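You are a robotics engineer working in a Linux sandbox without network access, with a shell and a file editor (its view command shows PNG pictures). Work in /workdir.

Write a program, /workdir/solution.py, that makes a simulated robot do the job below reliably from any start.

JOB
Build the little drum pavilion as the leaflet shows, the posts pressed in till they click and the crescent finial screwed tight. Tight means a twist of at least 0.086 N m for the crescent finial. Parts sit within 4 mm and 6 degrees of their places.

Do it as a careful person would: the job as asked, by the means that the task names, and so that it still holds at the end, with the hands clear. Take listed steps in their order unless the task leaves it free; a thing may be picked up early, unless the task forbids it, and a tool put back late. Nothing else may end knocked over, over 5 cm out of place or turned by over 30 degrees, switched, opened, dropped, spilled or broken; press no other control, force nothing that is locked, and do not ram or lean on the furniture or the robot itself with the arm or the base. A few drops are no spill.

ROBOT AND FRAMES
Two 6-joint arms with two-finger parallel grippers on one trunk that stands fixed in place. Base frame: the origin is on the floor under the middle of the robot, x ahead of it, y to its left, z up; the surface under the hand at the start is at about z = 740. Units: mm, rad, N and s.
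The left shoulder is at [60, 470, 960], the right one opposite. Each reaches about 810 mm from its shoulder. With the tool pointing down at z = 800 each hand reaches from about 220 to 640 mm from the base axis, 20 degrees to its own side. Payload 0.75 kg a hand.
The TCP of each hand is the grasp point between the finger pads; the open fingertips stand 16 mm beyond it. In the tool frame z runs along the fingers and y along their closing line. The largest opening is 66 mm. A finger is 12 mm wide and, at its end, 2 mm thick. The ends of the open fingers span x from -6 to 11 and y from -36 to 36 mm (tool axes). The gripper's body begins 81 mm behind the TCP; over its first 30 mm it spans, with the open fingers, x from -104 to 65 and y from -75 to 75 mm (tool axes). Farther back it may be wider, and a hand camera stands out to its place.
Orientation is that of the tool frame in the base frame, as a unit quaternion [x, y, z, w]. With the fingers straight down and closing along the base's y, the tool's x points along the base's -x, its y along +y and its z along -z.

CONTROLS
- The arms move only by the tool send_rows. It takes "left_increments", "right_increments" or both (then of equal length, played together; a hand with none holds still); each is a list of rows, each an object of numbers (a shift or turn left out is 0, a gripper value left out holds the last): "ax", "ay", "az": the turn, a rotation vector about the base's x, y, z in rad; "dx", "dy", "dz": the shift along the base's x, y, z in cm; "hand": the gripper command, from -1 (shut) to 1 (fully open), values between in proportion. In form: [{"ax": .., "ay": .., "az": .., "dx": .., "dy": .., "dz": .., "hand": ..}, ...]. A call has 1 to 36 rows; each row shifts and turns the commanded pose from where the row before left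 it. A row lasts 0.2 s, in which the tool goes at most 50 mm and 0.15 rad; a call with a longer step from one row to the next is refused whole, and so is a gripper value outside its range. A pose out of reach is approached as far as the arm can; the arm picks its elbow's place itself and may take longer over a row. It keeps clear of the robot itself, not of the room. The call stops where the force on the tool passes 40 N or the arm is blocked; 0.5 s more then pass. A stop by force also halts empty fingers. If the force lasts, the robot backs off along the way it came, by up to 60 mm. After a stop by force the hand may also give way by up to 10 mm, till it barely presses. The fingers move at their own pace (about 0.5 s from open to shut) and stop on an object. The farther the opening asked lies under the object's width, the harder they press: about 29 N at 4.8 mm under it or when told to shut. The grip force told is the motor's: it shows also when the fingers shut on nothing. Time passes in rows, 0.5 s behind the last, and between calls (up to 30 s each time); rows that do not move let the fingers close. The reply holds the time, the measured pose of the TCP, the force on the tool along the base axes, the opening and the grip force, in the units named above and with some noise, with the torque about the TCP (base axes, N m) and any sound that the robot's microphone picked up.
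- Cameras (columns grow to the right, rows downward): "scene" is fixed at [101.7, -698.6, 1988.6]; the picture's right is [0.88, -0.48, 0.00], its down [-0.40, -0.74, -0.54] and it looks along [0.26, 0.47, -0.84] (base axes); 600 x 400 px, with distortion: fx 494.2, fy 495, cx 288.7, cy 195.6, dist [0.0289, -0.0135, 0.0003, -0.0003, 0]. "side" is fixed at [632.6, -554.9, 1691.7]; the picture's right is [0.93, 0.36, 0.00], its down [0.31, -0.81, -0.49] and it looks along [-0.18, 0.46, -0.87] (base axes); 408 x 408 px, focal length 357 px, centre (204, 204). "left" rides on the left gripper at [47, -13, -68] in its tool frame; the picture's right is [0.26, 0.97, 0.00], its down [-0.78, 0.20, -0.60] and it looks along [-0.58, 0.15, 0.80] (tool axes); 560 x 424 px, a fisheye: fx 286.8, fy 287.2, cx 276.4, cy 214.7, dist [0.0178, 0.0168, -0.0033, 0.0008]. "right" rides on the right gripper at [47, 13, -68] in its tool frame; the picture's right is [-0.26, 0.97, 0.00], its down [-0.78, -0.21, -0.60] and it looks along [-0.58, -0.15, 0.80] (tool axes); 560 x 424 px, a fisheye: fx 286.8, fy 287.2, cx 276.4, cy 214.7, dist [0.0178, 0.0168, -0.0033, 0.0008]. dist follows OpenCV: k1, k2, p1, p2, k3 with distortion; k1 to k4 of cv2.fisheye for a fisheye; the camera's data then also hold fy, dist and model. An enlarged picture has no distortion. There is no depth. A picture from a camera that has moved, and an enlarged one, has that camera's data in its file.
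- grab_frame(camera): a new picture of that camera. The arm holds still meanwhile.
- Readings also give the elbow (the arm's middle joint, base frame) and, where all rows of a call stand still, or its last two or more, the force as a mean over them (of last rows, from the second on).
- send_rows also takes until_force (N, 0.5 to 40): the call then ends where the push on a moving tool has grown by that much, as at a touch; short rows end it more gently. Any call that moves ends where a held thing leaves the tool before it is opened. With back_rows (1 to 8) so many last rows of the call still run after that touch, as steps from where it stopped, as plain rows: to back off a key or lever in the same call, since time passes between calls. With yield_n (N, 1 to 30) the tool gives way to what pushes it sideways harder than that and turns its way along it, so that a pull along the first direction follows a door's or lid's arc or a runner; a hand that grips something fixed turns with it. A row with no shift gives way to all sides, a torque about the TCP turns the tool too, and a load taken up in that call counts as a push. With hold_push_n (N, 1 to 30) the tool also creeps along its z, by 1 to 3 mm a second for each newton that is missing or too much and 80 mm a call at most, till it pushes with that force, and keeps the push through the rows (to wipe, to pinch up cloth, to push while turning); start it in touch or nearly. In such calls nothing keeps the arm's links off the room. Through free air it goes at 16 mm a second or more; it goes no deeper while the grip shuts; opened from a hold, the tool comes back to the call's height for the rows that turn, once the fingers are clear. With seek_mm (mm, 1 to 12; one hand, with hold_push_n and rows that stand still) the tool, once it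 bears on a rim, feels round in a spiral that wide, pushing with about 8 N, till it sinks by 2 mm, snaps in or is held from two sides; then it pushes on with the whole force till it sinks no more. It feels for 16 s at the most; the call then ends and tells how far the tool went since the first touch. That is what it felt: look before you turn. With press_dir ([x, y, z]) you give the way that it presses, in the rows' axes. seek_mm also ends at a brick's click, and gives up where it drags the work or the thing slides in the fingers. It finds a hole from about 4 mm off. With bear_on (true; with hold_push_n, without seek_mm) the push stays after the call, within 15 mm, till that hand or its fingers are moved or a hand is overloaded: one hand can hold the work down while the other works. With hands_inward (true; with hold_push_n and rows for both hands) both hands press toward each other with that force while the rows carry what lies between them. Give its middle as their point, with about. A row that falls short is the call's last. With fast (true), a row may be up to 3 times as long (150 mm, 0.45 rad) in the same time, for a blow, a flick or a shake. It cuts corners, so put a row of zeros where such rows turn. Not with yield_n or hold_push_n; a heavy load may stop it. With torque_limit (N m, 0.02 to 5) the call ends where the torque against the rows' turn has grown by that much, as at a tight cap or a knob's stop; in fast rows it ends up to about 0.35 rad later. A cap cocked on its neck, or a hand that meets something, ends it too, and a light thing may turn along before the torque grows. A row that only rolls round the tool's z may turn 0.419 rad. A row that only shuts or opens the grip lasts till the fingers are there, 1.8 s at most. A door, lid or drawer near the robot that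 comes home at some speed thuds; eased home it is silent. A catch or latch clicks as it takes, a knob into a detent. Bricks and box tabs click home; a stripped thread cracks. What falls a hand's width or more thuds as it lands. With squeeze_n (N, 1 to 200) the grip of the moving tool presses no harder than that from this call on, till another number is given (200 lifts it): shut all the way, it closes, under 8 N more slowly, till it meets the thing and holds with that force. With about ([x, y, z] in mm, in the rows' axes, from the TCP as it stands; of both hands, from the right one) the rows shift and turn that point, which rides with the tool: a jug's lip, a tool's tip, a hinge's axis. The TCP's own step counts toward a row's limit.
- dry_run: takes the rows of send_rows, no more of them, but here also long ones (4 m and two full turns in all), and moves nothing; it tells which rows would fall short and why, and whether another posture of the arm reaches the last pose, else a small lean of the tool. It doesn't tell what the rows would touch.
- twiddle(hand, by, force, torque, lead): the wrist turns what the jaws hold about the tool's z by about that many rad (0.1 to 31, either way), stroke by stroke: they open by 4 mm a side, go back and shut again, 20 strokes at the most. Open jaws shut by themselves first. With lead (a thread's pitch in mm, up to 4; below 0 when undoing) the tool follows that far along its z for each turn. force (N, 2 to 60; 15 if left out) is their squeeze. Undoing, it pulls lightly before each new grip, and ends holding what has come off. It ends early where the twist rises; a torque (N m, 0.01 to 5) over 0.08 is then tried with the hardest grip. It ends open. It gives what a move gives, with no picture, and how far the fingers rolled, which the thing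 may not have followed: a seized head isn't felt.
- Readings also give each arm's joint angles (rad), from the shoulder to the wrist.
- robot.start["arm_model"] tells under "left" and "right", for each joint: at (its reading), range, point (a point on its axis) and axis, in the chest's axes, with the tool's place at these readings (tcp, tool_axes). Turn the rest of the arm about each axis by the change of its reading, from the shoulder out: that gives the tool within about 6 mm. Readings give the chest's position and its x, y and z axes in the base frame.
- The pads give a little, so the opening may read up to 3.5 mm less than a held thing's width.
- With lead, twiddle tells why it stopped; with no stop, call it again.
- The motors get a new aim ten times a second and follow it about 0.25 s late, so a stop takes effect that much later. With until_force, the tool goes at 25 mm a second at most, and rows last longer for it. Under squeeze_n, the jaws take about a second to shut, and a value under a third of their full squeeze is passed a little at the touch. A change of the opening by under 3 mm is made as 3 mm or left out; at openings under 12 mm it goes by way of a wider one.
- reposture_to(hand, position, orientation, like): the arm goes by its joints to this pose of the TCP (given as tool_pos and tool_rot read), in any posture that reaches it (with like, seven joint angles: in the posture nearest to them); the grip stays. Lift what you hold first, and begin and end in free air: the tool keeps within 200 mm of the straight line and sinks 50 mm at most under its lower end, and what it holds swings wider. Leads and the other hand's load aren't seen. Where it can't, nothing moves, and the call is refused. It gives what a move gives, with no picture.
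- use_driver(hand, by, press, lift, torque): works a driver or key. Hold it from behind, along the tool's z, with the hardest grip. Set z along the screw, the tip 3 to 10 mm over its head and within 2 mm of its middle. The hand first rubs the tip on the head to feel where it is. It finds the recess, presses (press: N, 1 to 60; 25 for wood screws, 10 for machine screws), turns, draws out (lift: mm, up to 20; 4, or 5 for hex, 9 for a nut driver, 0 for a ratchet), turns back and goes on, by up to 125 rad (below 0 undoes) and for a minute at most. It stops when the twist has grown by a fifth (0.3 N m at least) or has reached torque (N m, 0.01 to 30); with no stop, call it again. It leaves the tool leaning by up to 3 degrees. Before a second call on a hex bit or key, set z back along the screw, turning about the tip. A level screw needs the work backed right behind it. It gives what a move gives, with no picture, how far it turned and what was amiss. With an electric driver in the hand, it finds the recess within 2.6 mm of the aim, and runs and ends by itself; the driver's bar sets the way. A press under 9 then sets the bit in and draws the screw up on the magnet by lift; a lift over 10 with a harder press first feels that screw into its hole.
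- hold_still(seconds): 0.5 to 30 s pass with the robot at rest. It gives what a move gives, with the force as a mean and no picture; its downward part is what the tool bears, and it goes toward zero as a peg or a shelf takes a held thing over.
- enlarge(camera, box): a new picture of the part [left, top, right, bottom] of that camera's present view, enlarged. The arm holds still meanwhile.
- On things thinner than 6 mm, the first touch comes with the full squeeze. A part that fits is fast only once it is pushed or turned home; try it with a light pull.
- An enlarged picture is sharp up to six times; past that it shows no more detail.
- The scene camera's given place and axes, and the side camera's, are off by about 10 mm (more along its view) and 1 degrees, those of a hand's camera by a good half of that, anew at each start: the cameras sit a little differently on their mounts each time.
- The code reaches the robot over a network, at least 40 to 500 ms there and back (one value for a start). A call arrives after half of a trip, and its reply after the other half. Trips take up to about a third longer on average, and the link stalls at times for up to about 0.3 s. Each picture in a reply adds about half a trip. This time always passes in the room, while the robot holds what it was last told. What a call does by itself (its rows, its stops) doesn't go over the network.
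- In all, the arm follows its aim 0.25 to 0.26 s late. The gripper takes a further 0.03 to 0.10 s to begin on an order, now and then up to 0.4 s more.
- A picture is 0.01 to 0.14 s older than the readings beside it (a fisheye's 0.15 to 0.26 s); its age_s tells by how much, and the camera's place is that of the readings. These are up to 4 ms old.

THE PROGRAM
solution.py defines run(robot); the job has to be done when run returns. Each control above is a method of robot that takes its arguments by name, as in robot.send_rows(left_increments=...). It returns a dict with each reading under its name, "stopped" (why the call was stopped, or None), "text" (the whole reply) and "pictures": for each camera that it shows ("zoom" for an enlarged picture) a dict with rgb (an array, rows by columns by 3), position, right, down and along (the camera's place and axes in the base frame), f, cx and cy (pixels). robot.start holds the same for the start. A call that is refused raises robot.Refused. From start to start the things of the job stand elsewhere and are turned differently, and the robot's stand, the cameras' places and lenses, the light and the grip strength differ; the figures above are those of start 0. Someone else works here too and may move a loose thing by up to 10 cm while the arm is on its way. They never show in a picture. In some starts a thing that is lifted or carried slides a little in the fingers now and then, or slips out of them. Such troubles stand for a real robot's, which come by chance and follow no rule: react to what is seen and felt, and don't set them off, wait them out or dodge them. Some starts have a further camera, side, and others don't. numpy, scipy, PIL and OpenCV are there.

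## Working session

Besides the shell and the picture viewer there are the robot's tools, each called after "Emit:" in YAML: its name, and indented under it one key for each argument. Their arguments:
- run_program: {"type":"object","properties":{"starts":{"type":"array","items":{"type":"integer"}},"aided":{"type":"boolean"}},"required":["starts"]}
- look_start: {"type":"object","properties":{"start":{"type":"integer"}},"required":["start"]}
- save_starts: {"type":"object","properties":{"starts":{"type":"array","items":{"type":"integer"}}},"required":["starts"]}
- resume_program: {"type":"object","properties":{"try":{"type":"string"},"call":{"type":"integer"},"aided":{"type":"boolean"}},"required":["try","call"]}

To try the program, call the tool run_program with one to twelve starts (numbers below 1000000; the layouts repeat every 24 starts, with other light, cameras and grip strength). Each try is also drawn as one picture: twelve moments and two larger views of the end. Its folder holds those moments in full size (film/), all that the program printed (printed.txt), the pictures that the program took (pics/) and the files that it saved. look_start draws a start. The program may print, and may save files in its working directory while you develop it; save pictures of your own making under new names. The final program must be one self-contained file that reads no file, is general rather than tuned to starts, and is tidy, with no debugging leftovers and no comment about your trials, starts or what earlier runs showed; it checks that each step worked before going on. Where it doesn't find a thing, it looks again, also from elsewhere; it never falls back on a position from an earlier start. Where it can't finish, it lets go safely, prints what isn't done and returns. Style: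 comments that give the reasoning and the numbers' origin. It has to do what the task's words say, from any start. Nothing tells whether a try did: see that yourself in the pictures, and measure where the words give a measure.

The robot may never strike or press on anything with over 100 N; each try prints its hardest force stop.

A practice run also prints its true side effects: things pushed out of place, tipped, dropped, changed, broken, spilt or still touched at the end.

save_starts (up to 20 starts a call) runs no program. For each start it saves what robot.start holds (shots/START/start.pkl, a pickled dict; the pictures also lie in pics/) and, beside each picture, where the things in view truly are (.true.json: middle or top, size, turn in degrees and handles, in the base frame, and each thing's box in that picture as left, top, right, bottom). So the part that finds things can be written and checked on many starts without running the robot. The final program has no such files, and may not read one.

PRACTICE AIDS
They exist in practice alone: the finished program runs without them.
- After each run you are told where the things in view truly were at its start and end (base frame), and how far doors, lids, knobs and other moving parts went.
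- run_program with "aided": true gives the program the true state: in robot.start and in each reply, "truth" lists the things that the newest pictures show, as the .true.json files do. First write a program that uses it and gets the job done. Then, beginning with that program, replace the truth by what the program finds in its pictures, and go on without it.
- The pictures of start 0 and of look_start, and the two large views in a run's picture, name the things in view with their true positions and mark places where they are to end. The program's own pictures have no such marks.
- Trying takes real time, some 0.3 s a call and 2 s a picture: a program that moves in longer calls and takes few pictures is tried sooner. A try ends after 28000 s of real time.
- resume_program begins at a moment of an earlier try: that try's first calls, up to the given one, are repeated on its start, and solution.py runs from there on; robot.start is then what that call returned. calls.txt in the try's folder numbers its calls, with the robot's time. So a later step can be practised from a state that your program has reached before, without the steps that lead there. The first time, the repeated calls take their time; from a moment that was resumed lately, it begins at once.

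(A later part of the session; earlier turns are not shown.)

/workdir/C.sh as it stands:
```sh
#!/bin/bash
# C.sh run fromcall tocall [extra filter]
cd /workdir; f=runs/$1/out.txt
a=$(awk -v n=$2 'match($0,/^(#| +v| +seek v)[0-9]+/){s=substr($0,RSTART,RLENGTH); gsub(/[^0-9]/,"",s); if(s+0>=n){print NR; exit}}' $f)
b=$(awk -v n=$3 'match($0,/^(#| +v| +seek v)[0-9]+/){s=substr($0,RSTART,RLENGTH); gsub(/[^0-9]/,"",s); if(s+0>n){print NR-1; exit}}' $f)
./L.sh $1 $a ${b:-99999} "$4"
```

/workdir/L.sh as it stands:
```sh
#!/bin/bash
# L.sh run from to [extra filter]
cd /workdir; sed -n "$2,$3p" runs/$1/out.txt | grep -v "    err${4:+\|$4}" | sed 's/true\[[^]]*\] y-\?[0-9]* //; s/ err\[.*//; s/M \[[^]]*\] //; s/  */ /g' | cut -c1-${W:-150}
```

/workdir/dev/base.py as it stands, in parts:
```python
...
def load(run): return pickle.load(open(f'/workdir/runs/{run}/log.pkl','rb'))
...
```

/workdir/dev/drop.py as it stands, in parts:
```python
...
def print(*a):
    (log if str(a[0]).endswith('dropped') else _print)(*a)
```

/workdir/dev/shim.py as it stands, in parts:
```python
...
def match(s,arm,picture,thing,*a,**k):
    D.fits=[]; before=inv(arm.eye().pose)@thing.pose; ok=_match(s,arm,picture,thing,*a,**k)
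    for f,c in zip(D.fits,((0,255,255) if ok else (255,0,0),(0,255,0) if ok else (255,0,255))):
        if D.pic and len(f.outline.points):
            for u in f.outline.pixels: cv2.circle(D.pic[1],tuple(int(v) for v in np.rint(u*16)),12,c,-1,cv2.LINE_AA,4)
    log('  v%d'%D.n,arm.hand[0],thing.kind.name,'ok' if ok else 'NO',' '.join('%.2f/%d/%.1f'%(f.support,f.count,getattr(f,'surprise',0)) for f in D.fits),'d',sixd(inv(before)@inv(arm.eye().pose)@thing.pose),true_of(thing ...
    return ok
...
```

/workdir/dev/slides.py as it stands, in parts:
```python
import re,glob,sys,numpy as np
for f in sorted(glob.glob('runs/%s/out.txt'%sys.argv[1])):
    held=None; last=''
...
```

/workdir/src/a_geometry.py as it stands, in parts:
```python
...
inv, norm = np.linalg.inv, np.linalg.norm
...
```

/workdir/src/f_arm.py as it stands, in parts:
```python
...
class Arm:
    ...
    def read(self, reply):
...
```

Emit:
run_program:
  starts: [42,49,51,52,54,55,56,57,58,59,60,62]
  aided: true

```text
start 42: the program ran to its end; ended at 1350 s after 808 calls; force stops 0; side effects: none; picture: runs/037_start42/film.png
truly, at the start (base frame, mm): drum stand base middle [491.0, 0.0, 753.0], turned -103.0 degrees; drum cradle middle [568.0, 375.0, 783.0], turned -88.0 degrees; drum cradle middle [570.0, 315.0, 783.0], turned -88.0 degrees; little drum middle [457.0, 346.0, 774.0], turned -88.0 degrees; front plaque middle [455.0, 226.0, 768.0], turned -88.0 degrees; drum beater middle [572.0, 250.0, 785.0], turned -88.0 degrees; drum beater middle [574.0, 200.0, 785.0], turned -88.0 degrees; roof beam middle [390.0, -287.0, 754.0], turned -92.0 degrees; roof beam middle [442.0, -290.0, 754.0], turned -92.0 degrees; little roof middle [632.0, -292.0, 794.0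], turned 78.0 degrees; little dome middle [497.0, -202.0, 761.0], turned -22.0 degrees; dark post middle [666.0, 383.0, 819.0], turned -88.0 degrees; dark post middle [667.0, 328.0, 819.0], turned -88.0 degrees; dark post middle [669.0, 273.0, 819.0], turned -88.0 degrees; dark post middle [671.0, 218.0, 819.0], turned -88.0 degrees; crescent finial middle [501.0, -292.0, 765.0], turned -90.0 degrees
truly, at the end (base frame, mm): drum stand base middle [417.0, 8.0, 753.0], turned -100.0 degrees; drum cradle middle [421.0, 30.0, 787.0], turned -100.0 degrees; drum cradle middle [413.0, -16.0, 787.0], turned -100.0 degrees; little drum middle [417.0, 7.0, 835.0], turned -100.0 degrees; front plaque middle [360.0, 18.0, 772.0], turned -101.0 degrees; drum beater middle [375.0, 116.0, 789.0], turned -113.0 degrees; drum beater middle [340.0, -77.0, 789.0], turned -131.0 degrees; roof beam middle [382.0, 13.0, 885.0], turned -101.0 degrees; roof beam middle [453.0, 1.0, 885.0], turned -101.0 degrees; little roof middle [417.0, 7.0, 930.0], turned 78.0 degrees; little dome middle [417.0, 8.0, 954.0], turned -3.0 degrees; dark post middle [395.0, 88.0, 821.0], turned -132.0 degrees; dark post middle [466.0, 75.0, 821.0], turned 138.0 degrees; dark post middle [368.0, -60.0, 821.0], turned -115.0 degrees; dark post middle [439.0, -73.0, 821.0], turned -129.0 degrees; crescent finial middle [417.0, 7.0, 984.0], turned -126.0 degrees
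792 the finial is tight: 0.16 N m

start 49: the program ran to its end; ended at 1244 s after 869 calls; force stops 0; side effects: none; picture: runs/037_start49/film.png
truly, at the start (base frame, mm): drum stand base middle [527.0, 86.0, 753.0], turned 8.0 degrees; drum cradle middle [587.0, 484.0, 783.0], turned -90.0 degrees; drum cradle middle [587.0, 424.0, 783.0], turned -90.0 degrees; little drum middle [428.0, 468.0, 774.0], turned -106.0 degrees; front plaque middle [469.0, 339.0, 768.0], turned -90.0 degrees; drum beater middle [587.0, 359.0, 785.0], turned -90.0 degrees; drum beater middle [586.0, 309.0, 785.0], turned -90.0 degrees; roof beam middle [428.0, -195.0, 754.0], turned -91.0 degrees; roof beam middle [480.0, -196.0, 754.0], turned -91.0 degrees; little roof middle [619.0, -303.0, 794.0], turned -89.0 degrees; little dome middle [554.0, -81.0, 761.0], turned -95.0 degrees; dark post middle [685.0, 488.0, 819.0], turned -90.0 degrees; dark post middle [684.0, 433.0, 819.0], turned -90.0 degrees; dark post middle [684.0, 378.0, 819.0], turned -90.0 degrees; dark post middle [684.0, 323.0, 819.0], turned -90.0 degrees; crescent finial middle [528.0, -201.0, 765.0], turned 166.0 degrees
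truly, at the end (base frame, mm): drum stand base middle [444.0, 82.0, 753.0], turned -110.0 degrees; drum cradle middle [452.0, 103.0, 787.0], turned -110.0 degrees; drum cradle middle [436.0, 61.0, 787.0], turned -110.0 degrees; little drum middle [444.0, 81.0, 835.0], turned 70.0 degrees; front plaque middle [388.0, 104.0, 772.0], turned -110.0 degrees; drum beater middle [422.0, 196.0, 789.0], turned -111.0 degrees; drum beater middle [353.0, 12.0, 789.0], turned -126.0 degrees; roof beam middle [410.0, 95.0, 885.0], turned -111.0 degrees; roof beam middle [477.0, 69.0, 885.0], turned -111.0 degrees; little roof middle [444.0, 82.0, 930.0], turned -112.0 degrees; little dome middle [443.0, 81.0, 954.0], turned -90.0 degrees; dark post middle [436.0, 165.0, 821.0], turned -140.0 degrees; dark post middle [504.0, 140.0, 821.0], turned 145.0 degrees; dark post middle [384.0, 25.0, 821.0], turned -95.0 degrees; dark post middle [451.0, 0.0, 821.0], turned -155.0 degrees; crescent finial middle [444.0, 82.0, 984.0], turned -137.0 degrees
852 the finial is tight: 0.16 N m

start 51: the program ran to its end; ended at 1472 s after 826 calls; force stops 0; side effects: none; picture: runs/037_start51/film.png
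truly, at the start (base frame, mm): drum stand base middle [409.0, 27.0, 753.0], turned 94.0 degrees; drum cradle middle [517.0, 385.0, 783.0], turned -87.0 degrees; drum cradle middle [520.0, 325.0, 783.0], turned -87.0 degrees; little drum middle [373.0, 405.0, 774.0], turned 148.0 degrees; front plaque middle [407.0, 234.0, 768.0], turned -87.0 degrees; drum beater middle [524.0, 260.0, 785.0], turned -87.0 degrees; drum beater middle [526.0, 210.0, 785.0], turned -87.0 degrees; roof beam middle [337.0, -199.0, 754.0], turned -110.0 degrees; roof beam middle [402.0, -276.0, 754.0], turned -90.0 degrees; little roof middle [565.0, -276.0, 794.0], turned -90.0 degrees; little dome middle [455.0, -226.0, 761.0], turned -90.0 degrees; dark post middle [614.0, 396.0, 819.0], turned -87.0 degrees; dark post middle [617.0, 341.0, 819.0], turned -87.0 degrees; dark post middle [620.0, 286.0, 819.0], turned -87.0 degrees; dark post middle [623.0, 231.0, 819.0], turned -87.0 degrees; crescent finial middle [452.0, -313.0, 765.0], turned -142.0 degrees
truly, at the end (base frame, mm): drum stand base middle [370.0, 26.0, 753.0], turned -112.0 degrees; drum cradle middle [379.0, 47.0, 787.0], turned -112.0 degrees; drum cradle middle [362.0, 4.0, 787.0], turned -112.0 degrees; little drum middle [371.0, 26.0, 835.0], turned 68.0 degrees; front plaque middle [315.0, 48.0, 772.0], turned -112.0 degrees; drum beater middle [351.0, 139.0, 789.0], turned -111.0 degrees; drum beater middle [278.0, -42.0, 789.0], turned -111.0 degrees; roof beam middle [403.0, 12.0, 885.0], turned -112.0 degrees; roof beam middle [337.0, 40.0, 885.0], turned -112.0 degrees; little roof middle [370.0, 25.0, 930.0], turned -113.0 degrees; little dome middle [369.0, 25.0, 954.0], turned -16.0 degrees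; dark post middle [364.0, 109.0, 821.0], turned -142.0 degrees; dark post middle [431.0, 83.0, 821.0], turned 114.0 degrees; dark post middle [309.0, -30.0, 821.0], turned -112.0 degrees; dark post middle [376.0, -57.0, 821.0], turned -156.0 degrees; crescent finial middle [370.0, 25.0, 984.0], turned -140.0 degrees
809 the finial is tight: 0.24 N m

start 52: the program ran to its end; ended at 1274 s after 802 calls; force stops 0; side effects: none; picture: runs/037_start52/film.png
truly, at the start (base frame, mm): drum stand base middle [444.0, 25.0, 753.0], turned 24.0 degrees; drum cradle middle [467.0, 382.0, 783.0], turned -87.0 degrees; drum cradle middle [470.0, 322.0, 783.0], turned -87.0 degrees; little drum middle [402.0, 391.0, 775.0], turned 96.0 degrees; front plaque middle [357.0, 231.0, 768.0], turned -87.0 degrees; drum beater middle [474.0, 257.0, 785.0], turned -87.0 degrees; drum beater middle [476.0, 207.0, 785.0], turned -87.0 degrees; roof beam middle [297.0, -329.0, 754.0], turned -94.0 degrees; roof beam middle [352.0, -277.0, 754.0], turned -93.0 degrees; little roof middle [508.0, -361.0, 794.0], turned 86.0 degrees; little dome middle [410.0, -185.0, 761.0], turned -129.0 degrees; dark post middle [564.0, 392.0, 819.0], turned -87.0 degrees; dark post middle [567.0, 337.0, 819.0], turned -87.0 degrees; dark post middle [570.0, 282.0, 819.0], turned -87.0 degrees; dark post middle [573.0, 227.0, 819.0], turned -87.0 degrees; crescent finial middle [411.0, -345.0, 765.0], turned -140.0 degrees
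truly, at the end (base frame, mm): drum stand base middle [367.0, 10.0, 753.0], turned -90.0 degrees; drum cradle middle [367.0, 33.0, 787.0], turned -90.0 degrees; drum cradle middle [367.0, -13.0, 787.0], turned -90.0 degrees; little drum middle [367.0, 9.0, 835.0], turned 90.0 degrees; front plaque middle [308.0, 10.0, 772.0], turned -90.0 degrees; drum beater middle [307.0, 108.0, 789.0], turned -120.0 degrees; drum beater middle [306.0, -87.0, 789.0], turned -135.0 degrees; roof beam middle [403.0, 10.0, 885.0], turned 89.0 degrees; roof beam middle [331.0, 11.0, 885.0], turned -91.0 degrees; little roof middle [367.0, 11.0, 930.0], turned 88.0 degrees; little dome middle [367.0, 11.0, 954.0], turned -129.0 degrees; dark post middle [331.0, 85.0, 821.0], turned -135.0 degrees; dark post middle [403.0, 85.0, 821.0], turned -135.0 degrees; dark post middle [330.0, -65.0, 821.0], turned 150.0 degrees; dark post middle [402.0, -65.0, 821.0], turned -135.0 degrees; crescent finial middle [367.0, 11.0, 984.0], turned -112.0 degrees
788 the finial is tight: 0.17 N m

start 54: the program ran to its end; ended at 1279 s after 828 calls; force stops 0; side effects: none; picture: runs/037_start54/film.png
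truly, at the start (base frame, mm): drum stand base middle [484.0, 83.0, 753.0], turned 16.0 degrees; drum cradle middle [512.0, 481.0, 783.0], turned -82.0 degrees; drum cradle middle [520.0, 422.0, 783.0], turned -82.0 degrees; little drum middle [404.0, 441.0, 774.0], turned -82.0 degrees; front plaque middle [416.0, 321.0, 768.0], turned -82.0 degrees; drum beater middle [529.0, 357.0, 785.0], turned -82.0 degrees; drum beater middle [536.0, 308.0, 785.0], turned -82.0 degrees; roof beam middle [359.0, -184.0, 754.0], turned 81.0 degrees; roof beam middle [398.0, -188.0, 754.0], turned -92.0 degrees; little roof middle [561.0, -193.0, 794.0], turned -92.0 degrees; little dome middle [462.0, -85.0, 761.0], turned -69.0 degrees; dark post middle [608.0, 500.0, 819.0], turned -82.0 degrees; dark post middle [615.0, 445.0, 819.0], turned -82.0 degrees; dark post middle [623.0, 391.0, 819.0], turned -82.0 degrees; dark post middle [631.0, 336.0, 819.0], turned -82.0 degrees; crescent finial middle [456.0, -226.0, 765.0], turned -4.0 degrees
truly, at the end (base frame, mm): drum stand base middle [377.0, 94.0, 753.0], turned -110.0 degrees; drum cradle middle [385.0, 115.0, 787.0], turned -110.0 degrees; drum cradle middle [370.0, 73.0, 787.0], turned -110.0 degrees; little drum middle [377.0, 94.0, 835.0], turned -110.0 degrees; front plaque middle [322.0, 115.0, 772.0], turned -110.0 degrees; drum beater middle [354.0, 206.0, 789.0], turned -125.0 degrees; drum beater middle [288.0, 23.0, 789.0], turned -137.0 degrees; roof beam middle [411.0, 83.0, 885.0], turned 70.0 degrees; roof beam middle [344.0, 107.0, 885.0], turned 70.0 degrees; little roof middle [378.0, 95.0, 930.0], turned -111.0 degrees; little dome middle [377.0, 95.0, 954.0], turned -90.0 degrees; dark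 post middle [369.0, 177.0, 821.0], turned -155.0 degrees; dark post middle [437.0, 153.0, 821.0], turned -5.0 degrees; dark post middle [318.0, 36.0, 821.0], turned -125.0 degrees; dark post middle [386.0, 11.0, 821.0], turned -170.0 degrees; crescent finial middle [378.0, 95.0, 984.0], turned 38.0 degrees
814 the finial is tight: 0.28 N m

start 55: the program ran to its end; ended at 1177 s after 851 calls; force stops 0; side effects: none; picture: runs/037_start55/film.png
truly, at the start (base frame, mm): drum stand base middle [540.0, -30.0, 753.0], turned 19.0 degrees; drum cradle middle [551.0, 335.0, 783.0], turned -90.0 degrees; drum cradle middle [550.0, 275.0, 783.0], turned -90.0 degrees; little drum middle [453.0, 368.0, 775.0], turned -155.0 degrees; front plaque middle [432.0, 191.0, 768.0], turned -90.0 degrees; drum beater middle [550.0, 210.0, 785.0], turned -90.0 degrees; drum beater middle [549.0, 160.0, 785.0], turned -90.0 degrees; roof beam middle [402.0, -330.0, 754.0], turned -90.0 degrees; roof beam middle [454.0, -330.0, 754.0], turned -90.0 degrees; little roof middle [617.0, -330.0, 794.0], turned -90.0 degrees; little dome middle [430.0, -196.0, 759.0], turned 110.0 degrees; dark post middle [648.0, 340.0, 819.0], turned -90.0 degrees; dark post middle [648.0, 285.0, 819.0], turned -90.0 degrees; dark post middle [647.0, 230.0, 819.0], turned -90.0 degrees; dark post middle [647.0, 175.0, 819.0], turned -90.0 degrees; crescent finial middle [508.0, -316.0, 765.0], turned -173.0 degrees
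truly, at the end (base frame, mm): drum stand base middle [413.0, -28.0, 753.0], turned -123.0 degrees; drum cradle middle [426.0, -8.0, 787.0], turned -123.0 degrees; drum cradle middle [401.0, -48.0, 787.0], turned -123.0 degrees; little drum middle [413.0, -28.0, 835.0], turned 57.0 degrees; front plaque middle [362.0, 5.0, 772.0], turned -123.0 degrees; drum beater middle [415.0, 87.0, 789.0], turned -108.0 degrees; drum beater middle [309.0, -77.0, 789.0], turned -107.0 degrees; roof beam middle [383.0, -8.0, 885.0], turned -123.0 degrees; roof beam middle [443.0, -48.0, 885.0], turned -123.0 degrees; little roof middle [413.0, -26.0, 930.0], turned -124.0 degrees; little dome middle [413.0, -26.0, 954.0], turned -25.0 degrees; dark post middle [423.0, 55.0, 821.0], turned -138.0 degrees; dark post middle [484.0, 16.0, 821.0], turned -107.0 degrees; dark post middle [342.0, -71.0, 821.0], turned -138.0 degrees; dark post middle [402.0, -110.0, 821.0], turned -138.0 degrees; crescent finial middle [413.0, -26.0, 984.0], turned -151.0 degrees
835 the finial is tight: 0.23 N m

start 56: the program ran to its end; ended at 1191 s after 859 calls; force stops 0; side effects: none; picture: runs/037_start56/film.png
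truly, at the start (base frame, mm): drum stand base middle [390.0, -5.0, 753.0], turned -18.0 degrees; drum cradle middle [465.0, 387.0, 783.0], turned -89.0 degrees; drum cradle middle [466.0, 327.0, 783.0], turned -89.0 degrees; little drum middle [316.0, 403.0, 774.0], turned 23.0 degrees; front plaque middle [351.0, 239.0, 768.0], turned -89.0 degrees; drum beater middle [468.0, 262.0, 785.0], turned -89.0 degrees; drum beater middle [469.0, 212.0, 785.0], turned -89.0 degrees; roof beam middle [303.0, -277.0, 754.0], turned -89.0 degrees; roof beam middle [355.0, -276.0, 754.0], turned -89.0 degrees; little roof middle [518.0, -273.0, 794.0], turned -89.0 degrees; little dome middle [418.0, -236.0, 761.0], turned 6.0 degrees; dark post middle [562.0, 395.0, 819.0], turned -89.0 degrees; dark post middle [564.0, 340.0, 819.0], turned -89.0 degrees; dark post middle [565.0, 285.0, 819.0], turned -89.0 degrees; dark post middle [566.0, 230.0, 819.0], turned -89.0 degrees; crescent finial middle [404.0, -297.0, 765.0], turned 45.0 degrees
truly, at the end (base frame, mm): drum stand base middle [349.0, 7.0, 753.0], turned -90.0 degrees; drum cradle middle [349.0, 30.0, 787.0], turned -90.0 degrees; drum cradle middle [349.0, -16.0, 787.0], turned -90.0 degrees; little drum middle [349.0, 6.0, 835.0], turned -90.0 degrees; front plaque middle [289.0, 6.0, 772.0], turned -90.0 degrees; drum beater middle [287.0, 104.0, 789.0], turned -120.0 degrees; drum beater middle [289.0, -92.0, 789.0], turned -136.0 degrees; roof beam middle [385.0, 7.0, 885.0], turned 90.0 degrees; roof beam middle [313.0, 7.0, 885.0], turned -90.0 degrees; little roof middle [349.0, 7.0, 930.0], turned -91.0 degrees; little dome middle [349.0, 7.0, 954.0], turned 108.0 degrees; dark post middle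 [312.0, 82.0, 821.0], turned -143.0 degrees; dark post middle [384.0, 83.0, 821.0], turned 134.0 degrees; dark post middle [313.0, -68.0, 821.0], turned 150.0 degrees; dark post middle [385.0, -68.0, 821.0], turned -122.0 degrees; crescent finial middle [349.0, 7.0, 984.0], turned 61.0 degrees
564 put in a dome: the dome isn't where it was
845 the finial is tight: 0.19 N m

start 57: the program ran to its end; ended at 1240 s after 843 calls; force stops 0; side effects: none; picture: runs/037_start57/film.png
truly, at the start (base frame, mm): drum stand base middle [488.0, -42.0, 753.0], turned -91.0 degrees; drum cradle middle [530.0, 340.0, 783.0], turned -87.0 degrees; drum cradle middle [533.0, 280.0, 783.0], turned -87.0 degrees; little drum middle [419.0, 309.0, 774.0], turned -87.0 degrees; front plaque middle [420.0, 189.0, 768.0], turned -87.0 degrees; drum beater middle [536.0, 215.0, 785.0], turned -87.0 degrees; drum beater middle [539.0, 165.0, 785.0], turned -87.0 degrees; roof beam middle [355.0, -251.0, 754.0], turned 94.0 degrees; roof beam middle [404.0, -335.0, 754.0], turned -89.0 degrees; little roof middle [567.0, -331.0, 794.0], turned -89.0 degrees; little dome middle [449.0, -220.0, 761.0], turned -47.0 degrees; dark post middle [627.0, 350.0, 819.0], turned -87.0 degrees; dark post middle [630.0, 295.0, 819.0], turned -87.0 degrees; dark post middle [633.0, 240.0, 819.0], turned -87.0 degrees; dark post middle [635.0, 185.0, 819.0], turned -87.0 degrees; crescent finial middle [458.0, -349.0, 765.0], turned -13.0 degrees
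truly, at the end (base frame, mm): drum stand base middle [379.0, -18.0, 753.0], turned -110.0 degrees; drum cradle middle [388.0, 3.0, 787.0], turned -110.0 degrees; drum cradle middle [372.0, -40.0, 787.0], turned -110.0 degrees; little drum middle [380.0, -18.0, 835.0], turned -110.0 degrees; front plaque middle [324.0, 3.0, 772.0], turned -110.0 degrees; drum beater middle [358.0, 94.0, 789.0], turned -111.0 degrees; drum beater middle [290.0, -90.0, 789.0], turned -111.0 degrees; roof beam middle [346.0, -5.0, 885.0], turned 69.0 degrees; roof beam middle [413.0, -31.0, 885.0], turned -111.0 degrees; little roof middle [379.0, -19.0, 930.0], turned -112.0 degrees; little dome middle [379.0, -20.0, 954.0], turned -10.0 degrees; dark post middle [372.0, 65.0, 821.0], turned -140.0 degrees; dark post middle [439.0, 40.0, 821.0], turned 144.0 degrees; dark post middle [320.0, -76.0, 821.0], turned -126.0 degrees; dark post middle [387.0, -101.0, 821.0], turned -140.0 degrees; crescent finial middle [379.0, -19.0, 984.0], turned 40.0 degrees
828 the finial is tight: 0.26 N m

start 58: the program ran to its end; ended at 1165 s after 820 calls; force stops 0; side effects: none; picture: runs/037_start58/film.png
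truly, at the start (base frame, mm): drum stand base middle [471.0, -38.0, 753.0], turned 155.0 degrees; drum cradle middle [496.0, 331.0, 783.0], turned -94.0 degrees; drum cradle middle [492.0, 271.0, 783.0], turned -94.0 degrees; little drum middle [367.0, 369.0, 774.0], turned 12.0 degrees; front plaque middle [369.0, 195.0, 768.0], turned -94.0 degrees; drum beater middle [487.0, 206.0, 785.0], turned -94.0 degrees; drum beater middle [484.0, 157.0, 785.0], turned -94.0 degrees; roof beam middle [340.0, -325.0, 754.0], turned -93.0 degrees; roof beam middle [392.0, -327.0, 754.0], turned -93.0 degrees; little roof middle [555.0, -335.0, 794.0], turned -93.0 degrees; little dome middle [367.0, -192.0, 759.0], turned 11.0 degrees; dark post middle [594.0, 329.0, 819.0], turned -94.0 degrees; dark post middle [590.0, 274.0, 819.0], turned -94.0 degrees; dark post middle [586.0, 219.0, 819.0], turned -94.0 degrees; dark post middle [582.0, 164.0, 819.0], turned -94.0 degrees; crescent finial middle [436.0, -307.0, 765.0], turned -164.0 degrees
truly, at the end (base frame, mm): drum stand base middle [356.0, -4.0, 753.0], turned -89.0 degrees; drum cradle middle [356.0, 18.0, 787.0], turned -89.0 degrees; drum cradle middle [357.0, -28.0, 787.0], turned -89.0 degrees; little drum middle [356.0, -5.0, 835.0], turned -89.0 degrees; front plaque middle [297.0, -6.0, 772.0], turned -88.0 degrees; drum beater middle [293.0, 93.0, 789.0], turned -121.0 degrees; drum beater middle [299.0, -105.0, 789.0], turned -134.0 degrees; roof beam middle [392.0, -4.0, 885.0], turned 91.0 degrees; roof beam middle [320.0, -6.0, 885.0], turned -89.0 degrees; little roof middle [356.0, -6.0, 930.0], turned -90.0 degrees; little dome middle [356.0, -5.0, 954.0], turned 10.0 degrees; dark post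 middle [318.0, 70.0, 821.0], turned -119.0 degrees; dark post middle [390.0, 71.0, 821.0], turned 136.0 degrees; dark post middle [322.0, -80.0, 821.0], turned 151.0 degrees; dark post middle [394.0, -79.0, 821.0], turned -135.0 degrees; crescent finial middle [356.0, -6.0, 984.0], turned -108.0 degrees
445 put in a beam: the beam isn't where it was
806 the finial is tight: 0.19 N m

start 59: the program ran to its end; ended at 1156 s after 829 calls; force stops 0; side effects: none; picture: runs/037_start59/film.png
truly, at the start (base frame, mm): drum stand base middle [445.0, -46.0, 753.0], turned 146.0 degrees; drum cradle middle [459.0, 332.0, 783.0], turned -89.0 degrees; drum cradle middle [460.0, 272.0, 783.0], turned -89.0 degrees; little drum middle [330.0, 368.0, 774.0], turned -140.0 degrees; front plaque middle [345.0, 185.0, 768.0], turned -89.0 degrees; drum beater middle [462.0, 207.0, 785.0], turned -89.0 degrees; drum beater middle [463.0, 157.0, 785.0], turned -89.0 degrees; roof beam middle [286.0, -317.0, 754.0], turned 100.0 degrees; roof beam middle [342.0, -341.0, 754.0], turned -88.0 degrees; little roof middle [504.0, -335.0, 794.0], turned -88.0 degrees; little dome middle [393.0, -289.0, 761.0], turned -88.0 degrees; dark post middle [556.0, 339.0, 819.0], turned -89.0 degrees; dark post middle [558.0, 284.0, 819.0], turned -89.0 degrees; dark post middle [559.0, 229.0, 819.0], turned -89.0 degrees; dark post middle [560.0, 174.0, 819.0], turned -89.0 degrees; crescent finial middle [393.0, -330.0, 765.0], turned 1.0 degrees
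truly, at the end (base frame, mm): drum stand base middle [349.0, -10.0, 753.0], turned -89.0 degrees; drum cradle middle [349.0, 13.0, 787.0], turned -89.0 degrees; drum cradle middle [349.0, -33.0, 787.0], turned -89.0 degrees; little drum middle [349.0, -9.0, 835.0], turned 91.0 degrees; front plaque middle [290.0, -12.0, 772.0], turned -89.0 degrees; drum beater middle [288.0, 87.0, 789.0], turned -119.0 degrees; drum beater middle [290.0, -109.0, 789.0], turned -105.0 degrees; roof beam middle [385.0, -10.0, 885.0], turned 90.0 degrees; roof beam middle [313.0, -11.0, 885.0], turned -90.0 degrees; little roof middle [349.0, -11.0, 930.0], turned -91.0 degrees; little dome middle [348.0, -10.0, 954.0], turned -90.0 degrees; dark post middle [311.0, 64.0, 821.0], turned -139.0 degrees; dark post middle [383.0, 66.0, 821.0], turned -134.0 degrees; dark post middle [314.0, -86.0, 821.0], turned 151.0 degrees; dark post middle [386.0, -84.0, 821.0], turned -135.0 degrees; crescent finial middle [349.0, -11.0, 984.0], turned 72.0 degrees
815 the finial is tight: 0.16 N m

start 60: the program ran to its end; ended at 1403 s after 770 calls; force stops 0; side effects: none; picture: runs/037_start60/film.png
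truly, at the start (base frame, mm): drum stand base middle [495.0, 55.0, 753.0], turned -146.0 degrees; drum cradle middle [472.0, 424.0, 783.0], turned -88.0 degrees; drum cradle middle [474.0, 364.0, 783.0], turned -88.0 degrees; little drum middle [345.0, 440.0, 774.0], turned 19.0 degrees; front plaque middle [360.0, 275.0, 768.0], turned -88.0 degrees; drum beater middle [477.0, 300.0, 785.0], turned -88.0 degrees; drum beater middle [479.0, 250.0, 785.0], turned -88.0 degrees; roof beam middle [339.0, -223.0, 754.0], turned -90.0 degrees; roof beam middle [391.0, -223.0, 754.0], turned -90.0 degrees; little roof middle [554.0, -222.0, 794.0], turned -90.0 degrees; little dome middle [453.0, -182.0, 761.0], turned 17.0 degrees; dark post middle [569.0, 433.0, 819.0], turned -88.0 degrees; dark post middle [571.0, 379.0, 819.0], turned -88.0 degrees; dark post middle [574.0, 324.0, 819.0], turned -88.0 degrees; dark post middle [576.0, 269.0, 819.0], turned -88.0 degrees; crescent finial middle [463.0, -261.0, 765.0], turned 144.0 degrees
truly, at the end (base frame, mm): drum stand base middle [357.0, 32.0, 753.0], turned -89.0 degrees; drum cradle middle [357.0, 55.0, 787.0], turned -89.0 degrees; drum cradle middle [358.0, 9.0, 787.0], turned -89.0 degrees; little drum middle [357.0, 32.0, 835.0], turned -89.0 degrees; front plaque middle [298.0, 30.0, 772.0], turned -89.0 degrees; drum beater middle [294.0, 129.0, 789.0], turned -119.0 degrees; drum beater middle [300.0, -68.0, 789.0], turned -134.0 degrees; roof beam middle [321.0, 32.0, 885.0], turned -89.0 degrees; roof beam middle [393.0, 33.0, 885.0], turned -89.0 degrees; little roof middle [357.0, 33.0, 930.0], turned -90.0 degrees; little dome middle [358.0, 33.0, 954.0], turned 29.0 degrees; dark post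 middle [319.0, 106.0, 821.0], turned -149.0 degrees; dark post middle [391.0, 108.0, 821.0], turned 137.0 degrees; dark post middle [323.0, -44.0, 821.0], turned 121.0 degrees; dark post middle [395.0, -42.0, 821.0], turned -164.0 degrees; crescent finial middle [357.0, 33.0, 984.0], turned 67.0 degrees
756 the finial is tight: 0.17 N m

start 62: the program ran to its end; ended at 1220 s after 897 calls; force stops 0; side effects: none; picture: runs/037_start62/film.png
truly, at the start (base frame, mm): drum stand base middle [445.0, -69.0, 753.0], turned -156.0 degrees; drum cradle middle [520.0, 333.0, 783.0], turned -94.0 degrees; drum cradle middle [515.0, 273.0, 783.0], turned -94.0 degrees; little drum middle [340.0, 143.0, 774.0], turned 89.0 degrees; front plaque middle [392.0, 197.0, 768.0], turned -94.0 degrees; drum beater middle [511.0, 208.0, 785.0], turned -94.0 degrees; drum beater middle [507.0, 158.0, 785.0], turned -94.0 degrees; roof beam middle [321.0, -425.0, 754.0], turned -95.0 degrees; roof beam middle [391.0, -328.0, 754.0], turned -90.0 degrees; little roof middle [554.0, -329.0, 794.0], turned -90.0 degrees; little dome middle [444.0, -278.0, 761.0], turned -90.0 degrees; dark post middle [617.0, 330.0, 819.0], turned -94.0 degrees; dark post middle [613.0, 276.0, 819.0], turned -94.0 degrees; dark post middle [609.0, 221.0, 819.0], turned -94.0 degrees; dark post middle [605.0, 166.0, 819.0], turned -94.0 degrees; crescent finial middle [431.0, -362.0, 765.0], turned -56.0 degrees
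truly, at the end (base frame, mm): drum stand base middle [365.0, -17.0, 753.0], turned -118.0 degrees; drum cradle middle [376.0, 3.0, 787.0], turned -118.0 degrees; drum cradle middle [355.0, -37.0, 787.0], turned -118.0 degrees; little drum middle [365.0, -17.0, 835.0], turned 62.0 degrees; front plaque middle [312.0, 11.0, 772.0], turned -118.0 degrees; drum beater middle [357.0, 99.0, 789.0], turned -96.0 degrees; drum beater middle [267.0, -76.0, 789.0], turned -133.0 degrees; roof beam middle [397.0, -33.0, 885.0], turned -118.0 degrees; roof beam middle [333.0, 1.0, 885.0], turned -118.0 degrees; little roof middle [365.0, -17.0, 930.0], turned -119.0 degrees; little dome middle [364.0, -17.0, 954.0], turned -85.0 degrees; dark post middle [368.0, 67.0, 821.0], turned -148.0 degrees; dark post middle [431.0, 33.0, 821.0], turned 139.0 degrees; dark post middle [298.0, -66.0, 821.0], turned -148.0 degrees; dark post middle [362.0, -100.0, 821.0], turned -161.0 degrees; crescent finial middle [365.0, -17.0, 984.0], turned 37.0 degrees
197 put in a plaque: the plaque sits askew
289 put in a beater: the left arm doesn't reach
881 the finial is tight: 0.20 N m
```

```bash
cd /workdir && cat > dev/final.py <<'E'
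import pickle,glob,sys,numpy as np
SE={'cradle':[(23,0),(-23,0)],'drum':[(0,0)],'plaque':[(0,-59)],'beater':[(98,-60),(-98,-60)],'post':[(75*a,36*b) for a in(1,-1) for b in(1,-1)],'beam':[(0,36),(0,-36)],'roof':[(0,0)],'dome':[(0,0)],'finial':[(0,0)]}
for f in sorted(glob.glob('runs/%s/rec.pkl'%sys.argv[1])):
    rec=pickle.load(open(f,'rb')); res={}
    T=[r['truth'] for n,k,r in rec if isinstance(r,dict) and r.get('truth')][-8:]
    for t in T:
        b=[x for x in t if x['name'].endswith('base')]
        if not b: continue
        b=b[0]; a=np.radians(b['yaw']); R=np.array([[np.cos(a),np.sin(a)],[-np.sin(a),np.cos(a)]])
        for x in t:
            k=x['name'].split()[-1]
            if k in SE:
                p=R@(np.array(x['centre'][:2])-b['centre'][:2]); d=np.linalg.norm(np.array(SE[k])-p,axis=1); res[k,d.argmin()]=(d.min(),x['tilt'])
    n=open(f.replace('rec.pkl','out.txt')).read().count('wait/balance')
    print(f.split('/')[1],' '.join('%s %.1f/%d'%(k[:4],max(v[0] for kk,v in res.items() if kk[0]==k),max(v[1] for kk,v in res.items() if kk[0]==k)) for k in SE if any(kk[0]==k for kk in res)),'releases',n)
E
python3 dev/final.py '03[47]*'; W=170 ./C.sh 037_start62 186 200 "base ok" | head -30
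```

```text
034_start15 crad 0.6/0 drum 1.0/0 plaq 1.0/0 beat 1.0/0 post 0.8/0 beam 1.4/0 roof 1.0/0 dome 1.0/0 fini 1.0/0 releases 2
034_start18 crad 1.2/0 drum 1.4/0 plaq 1.2/0 beat 2.1/0 post 0.6/0 beam 0.6/0 roof 1.0/0 dome 1.4/0 fini 1.0/0 releases 3
034_start24 crad 1.3/0 drum 1.0/112 plaq 1.3/0 beat 1.0/0 post 0.8/0 beam 0.9/0 roof 1.4/0 dome 1.4/0 fini 1.4/0 releases 3
034_start25 crad 0.6/0 drum 0.0/0 plaq 1.9/2 beat 1.9/0 post 1.3/0 beam 1.7/0 roof 0.0/0 dome 1.4/0 fini 0.0/0 releases 2
034_start29 crad 0.5/0 drum 1.0/0 plaq 0.4/0 beat 1.0/0 post 0.8/0 beam 0.9/0 roof 1.0/0 dome 2.0/0 fini 1.0/0 releases 2
034_start31 crad 1.2/0 drum 1.0/23 plaq 0.7/0 beat 2.0/0 post 0.9/0 beam 0.7/0 roof 0.0/0 dome 1.0/0 fini 0.0/0 releases 8
034_start34 crad 1.0/0 drum 0.0/0 plaq 0.1/0 beat 1.8/0 post 0.7/0 beam 1.0/0 roof 0.0/0 dome 0.0/0 fini 0.0/0 releases 2
034_start36 crad 1.1/0 drum 0.0/0 plaq 1.4/0 beat 1.2/0 post 1.3/0 beam 0.9/0 roof 0.0/0 dome 0.0/0 fini 0.0/0 releases 6
034_start37 crad 1.2/0 drum 0.0/0 plaq 1.0/0 beat 1.3/0 post 0.8/0 beam 0.6/0 roof 1.0/0 dome 0.0/0 fini 1.0/0 releases 5
034_start39 crad 0.6/0 drum 0.0/0 plaq 0.0/0 beat 1.6/0 post 0.8/0 beam 1.7/0 roof 1.0/0 dome 1.0/0 fini 1.0/0 releases 5
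034_start40 crad 1.1/0 drum 2.0/0 plaq 0.0/0 beat 0.7/0 post 0.7/0 beam 0.6/0 roof 1.0/0 dome 1.0/0 fini 1.0/0 releases 3
034_start9 crad 1.2/0 drum 2.0/0 plaq 0.5/0 beat 1.0/0 post 1.0/0 beam 1.0/0 roof 1.0/0 dome 1.4/0 fini 1.0/0 releases 3
037_start42 crad 1.3/0 drum 1.0/0 plaq 1.1/0 beat 1.4/0 post 1.0/0 beam 1.3/0 roof 1.0/0 dome 0.0/0 fini 1.0/0 releases 2
037_start49 crad 0.6/0 drum 1.0/0 plaq 1.9/0 beat 1.9/0 post 1.4/0 beam 1.1/0 roof 0.0/0 dome 1.4/0 fini 0.0/0 releases 3
037_start51 crad 0.9/0 drum 1.0/0 plaq 0.3/0 beat 0.5/0 post 1.1/0 beam 0.6/0 roof 1.0/0 dome 1.4/0 fini 1.0/0 releases 4
037_start52 crad 0.0/0 drum 1.0/22 plaq 0.0/0 beat 1.4/0 post 1.0/0 beam 1.0/0 roof 1.0/0 dome 1.0/0 fini 1.0/0 releases 2
037_start54 crad 1.1/0 drum 0.0/0 plaq 0.9/0 beat 1.1/0 post 1.0/0 beam 1.3/0 roof 1.4/0 dome 1.0/0 fini 1.4/0 releases 7
037_start55 crad 0.9/0 drum 0.0/23 plaq 1.7/3 beat 1.1/0 post 0.8/0 beam 0.4/0 roof 2.0/0 dome 2.0/0 fini 2.0/0 releases 2
037_start56 crad 0.0/0 drum 1.0/0 plaq 1.4/0 beat 2.2/0 post 1.4/0 beam 0.0/0 roof 0.0/0 dome 0.0/0 fini 0.0/0 releases 3
037_start57 crad 1.3/0 drum 1.0/0 plaq 0.9/0 beat 2.0/0 post 1.2/0 beam 1.1/0 roof 1.0/0 dome 2.0/0 fini 1.0/0 releases 3
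037_start58 crad 1.2/0 drum 1.0/0 plaq 1.0/0 beat 2.3/0 post 0.9/0 beam 1.4/0 roof 2.0/0 dome 1.0/0 fini 2.0/0 releases 4
037_start59 crad 0.4/0 drum 1.0/0 plaq 1.0/0 beat 0.7/0 post 0.8/0 beam 0.6/0 roof 1.0/0 dome 1.0/0 fini 1.0/0 releases 2
037_start60 crad 0.6/0 drum 0.0/0 plaq 1.0/0 beat 1.6/0 post 0.8/0 beam 0.6/0 roof 1.0/0 dome 1.4/0 fini 1.0/0 releases 2
037_start62 crad 0.9/0 drum 0.0/22 plaq 1.0/0 beat 1.7/0 post 1.2/0 beam 1.1/0 roof 0.0/0 dome 1.0/0 fini 0.0/0 releases 3
 v186 l plaque ok 0.79/192/0.8 0.85/189/0.8 d [-0.1 -0.0 0.0 0.2 0.0 0.1] T0
 v187 r plaque ok 0.99/156/1.4 d [ 0.1 0.2 -0.0 -0.7 0.2 0.1] T0
 miss 0.4 0.2 [ 0.1 -0.2 -0.1 -0.4 0.1 0.0]
#188 t251 l enter/insert 6 p [322.8 42.7 798.1] F [-2.0 2.0 3.1] o 1.8 29.2 
 miss 0.4 9.5 [-0.0 0.0 -0.3 -0.2 -0.2 9.4]
#189 t253 l settle/insert 7 p [323.2 42.8 789.3] F [-5.0 5.8 7.6] o 1.8 29.2 
 v190 l plaque ok 0.62/66/1.5 0.63/64/0.5 d [-0.0 -0.1 -0.1 0.1 -0.1 0.1] T0
 v191 r plaque ok 0.99/149/1.1 d [ 0.1 0.3 -0.0 -0.5 0.1 -0.4] T0
 miss 1.0 0.6 [ 0.4 0.2 0.1 -0.5 0.8 0.4]
#192 t256 l set_opening/let_go 1 p [323.0 42.9 789.1] F [-1.9 1.0 0.8] o 11.9 0.0 
#193 t258 l move/withdraw 9 p [338.7 76.3 810.8] F [ 4.5 -4.1 -4.6] o 11.9 0.1 
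 v194 l plaque ok 0.85/104/1.3 0.85/104/0.9 d [ 4.4 -0.1 -0.1 0.0 -0.2 -0.6] T5
 v195 r plaque ok 0.98/186/1.0 d [ 0.0 0.0 -0.1 0.5 0.0 0.4] T5
 v196 r plaque ok 0.98/183/0.4 d [ 0.0 -0.0 -0.0 -0.1 0.1 -0.1] T5
 v197 l plaque ok 0.86/108/0.7 d [ 0.0 -0.0 0.0 0.4 -0.0 -0.2] T5
>>> put in a plaque: the plaque sits askew
#198 t262 l anchor/grasp 0 p [338.3 76.4 811.6] F [-0.5 0.5 -0.1] o 11.9 0.1 
#199 t264 l go/grasp 7 p [352.1 119.7 845.4] F [ 4.5 -3.1 -3.9] o 11.9 0.0 
 v200 l plaque ok 0.88/119/0.5 d [-0.0 0.1 -0.1 -0.1 -0.4 -0.3] T5
```

```bash
cd /workdir && python3 - <<'E'
import pickle,glob,itertools
for f in sorted(glob.glob('runs/03[47]*/rec.pkl')):
    rec=pickle.load(open(f,'rb'))
    s=[(i,x['tilt']) for i,(n,k,r) in enumerate(rec) if isinstance(r,dict) for x in r.get('truth') or () if x['name'].endswith('drum')]
    g=[(next(v)[0],k) for k,v in itertools.groupby(s,lambda x:round(x[1]/22.5))]
    if len(g)>1 or g[0][1]: print(f.split('/')[1],s[0][1],g)
E
```

```text
034_start24 103 [(0, 5)]
034_start31 1 [(0, 0), (200, 1)]
037_start52 23 [(0, 1)]
037_start55 1 [(0, 0), (167, 1)]
037_start62 0 [(0, 0), (41, 1)]
```

```bash
cd /workdir && for f in runs/03[13467]_*/out.txt; do awk -v f=$f '/^STEP/{s=$0} /pinch/{ if (s ~ /check/) print f, s }' $f; done | sort | uniq -c; grep -c "move/regrip" runs/03[47]_*/out.txt | tr '\n' ' ' | sed 's/runs\///g; s/\/out.txt//g'; echo; python3 - <<'E'
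import re,glob,collections
c=collections.Counter(); tot=collections.Counter()
for f in glob.glob('/workdir/runs/03[47]*/out.txt'):
    for l in open(f):
        if l.startswith('STEP'): step=' '.join(l.split()[1:-2])
        m=re.match(r'  v(\d+) (\w) (\w+) (ok|NO)',l)
        if m: tot[step,m[2],m[3]]+=1; c[step,m[2],m[3]]+=m[4]=='NO'
for k,v in c.items():
    if v: print(k,v,tot[k])
E
grep -h "seek.*LOST" runs/03[47]*/out.txt | awk '{print $4}' | sort | uniq -c
```

```text
034_start15:0 034_start18:1 034_start24:1 034_start25:0 034_start29:4 034_start31:9 034_start34:0 034_start36:7 034_start37:7 034_start39:3 034_start40:1 034_start9:1 037_start42:3 037_start49:1 037_start51:3 037_start52:0 037_start54:5 037_start55:0 037_start56:9 037_start57:3 037_start58:2 037_start59:5 037_start60:0 037_start62:0 
('set the base in reach', 'l', 'base') 1 105
('set the base in reach', 'r', 'base') 3 98
('put in a cradle', 'l', 'base') 7 249
('put in a cradle', 'r', 'cradle') 2 249
('put in a drum', 'l', 'base') 2 110
('put in a plaque', 'l', 'plaque') 6 253
('put in a beater', 'l', 'beater') 1 752
('put in a post', 'r', 'post') 7 416
('check the parts on the base', 'r', 'beater') 1 48
('put in a beam', 'r', 'beam') 2 499
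('put in a beam', 'r', 'base') 47 246
('put in a roof', 'r', 'base') 128 132
('put in a dome', 'r', 'dome') 4 235
('put in a dome', 'l', 'roof') 1 110
('put in a dome', 'l', 'dome') 3 110
('put in a finial', 'r', 'finial') 1 235
('screw the finial tight', 'l', 'finial') 3 258
('screw the finial tight', 'r', 'finial') 2 336
('check the pavilion', 'r', 'base') 1 97
('check the pavilion', 'r', 'beater') 4 48
```

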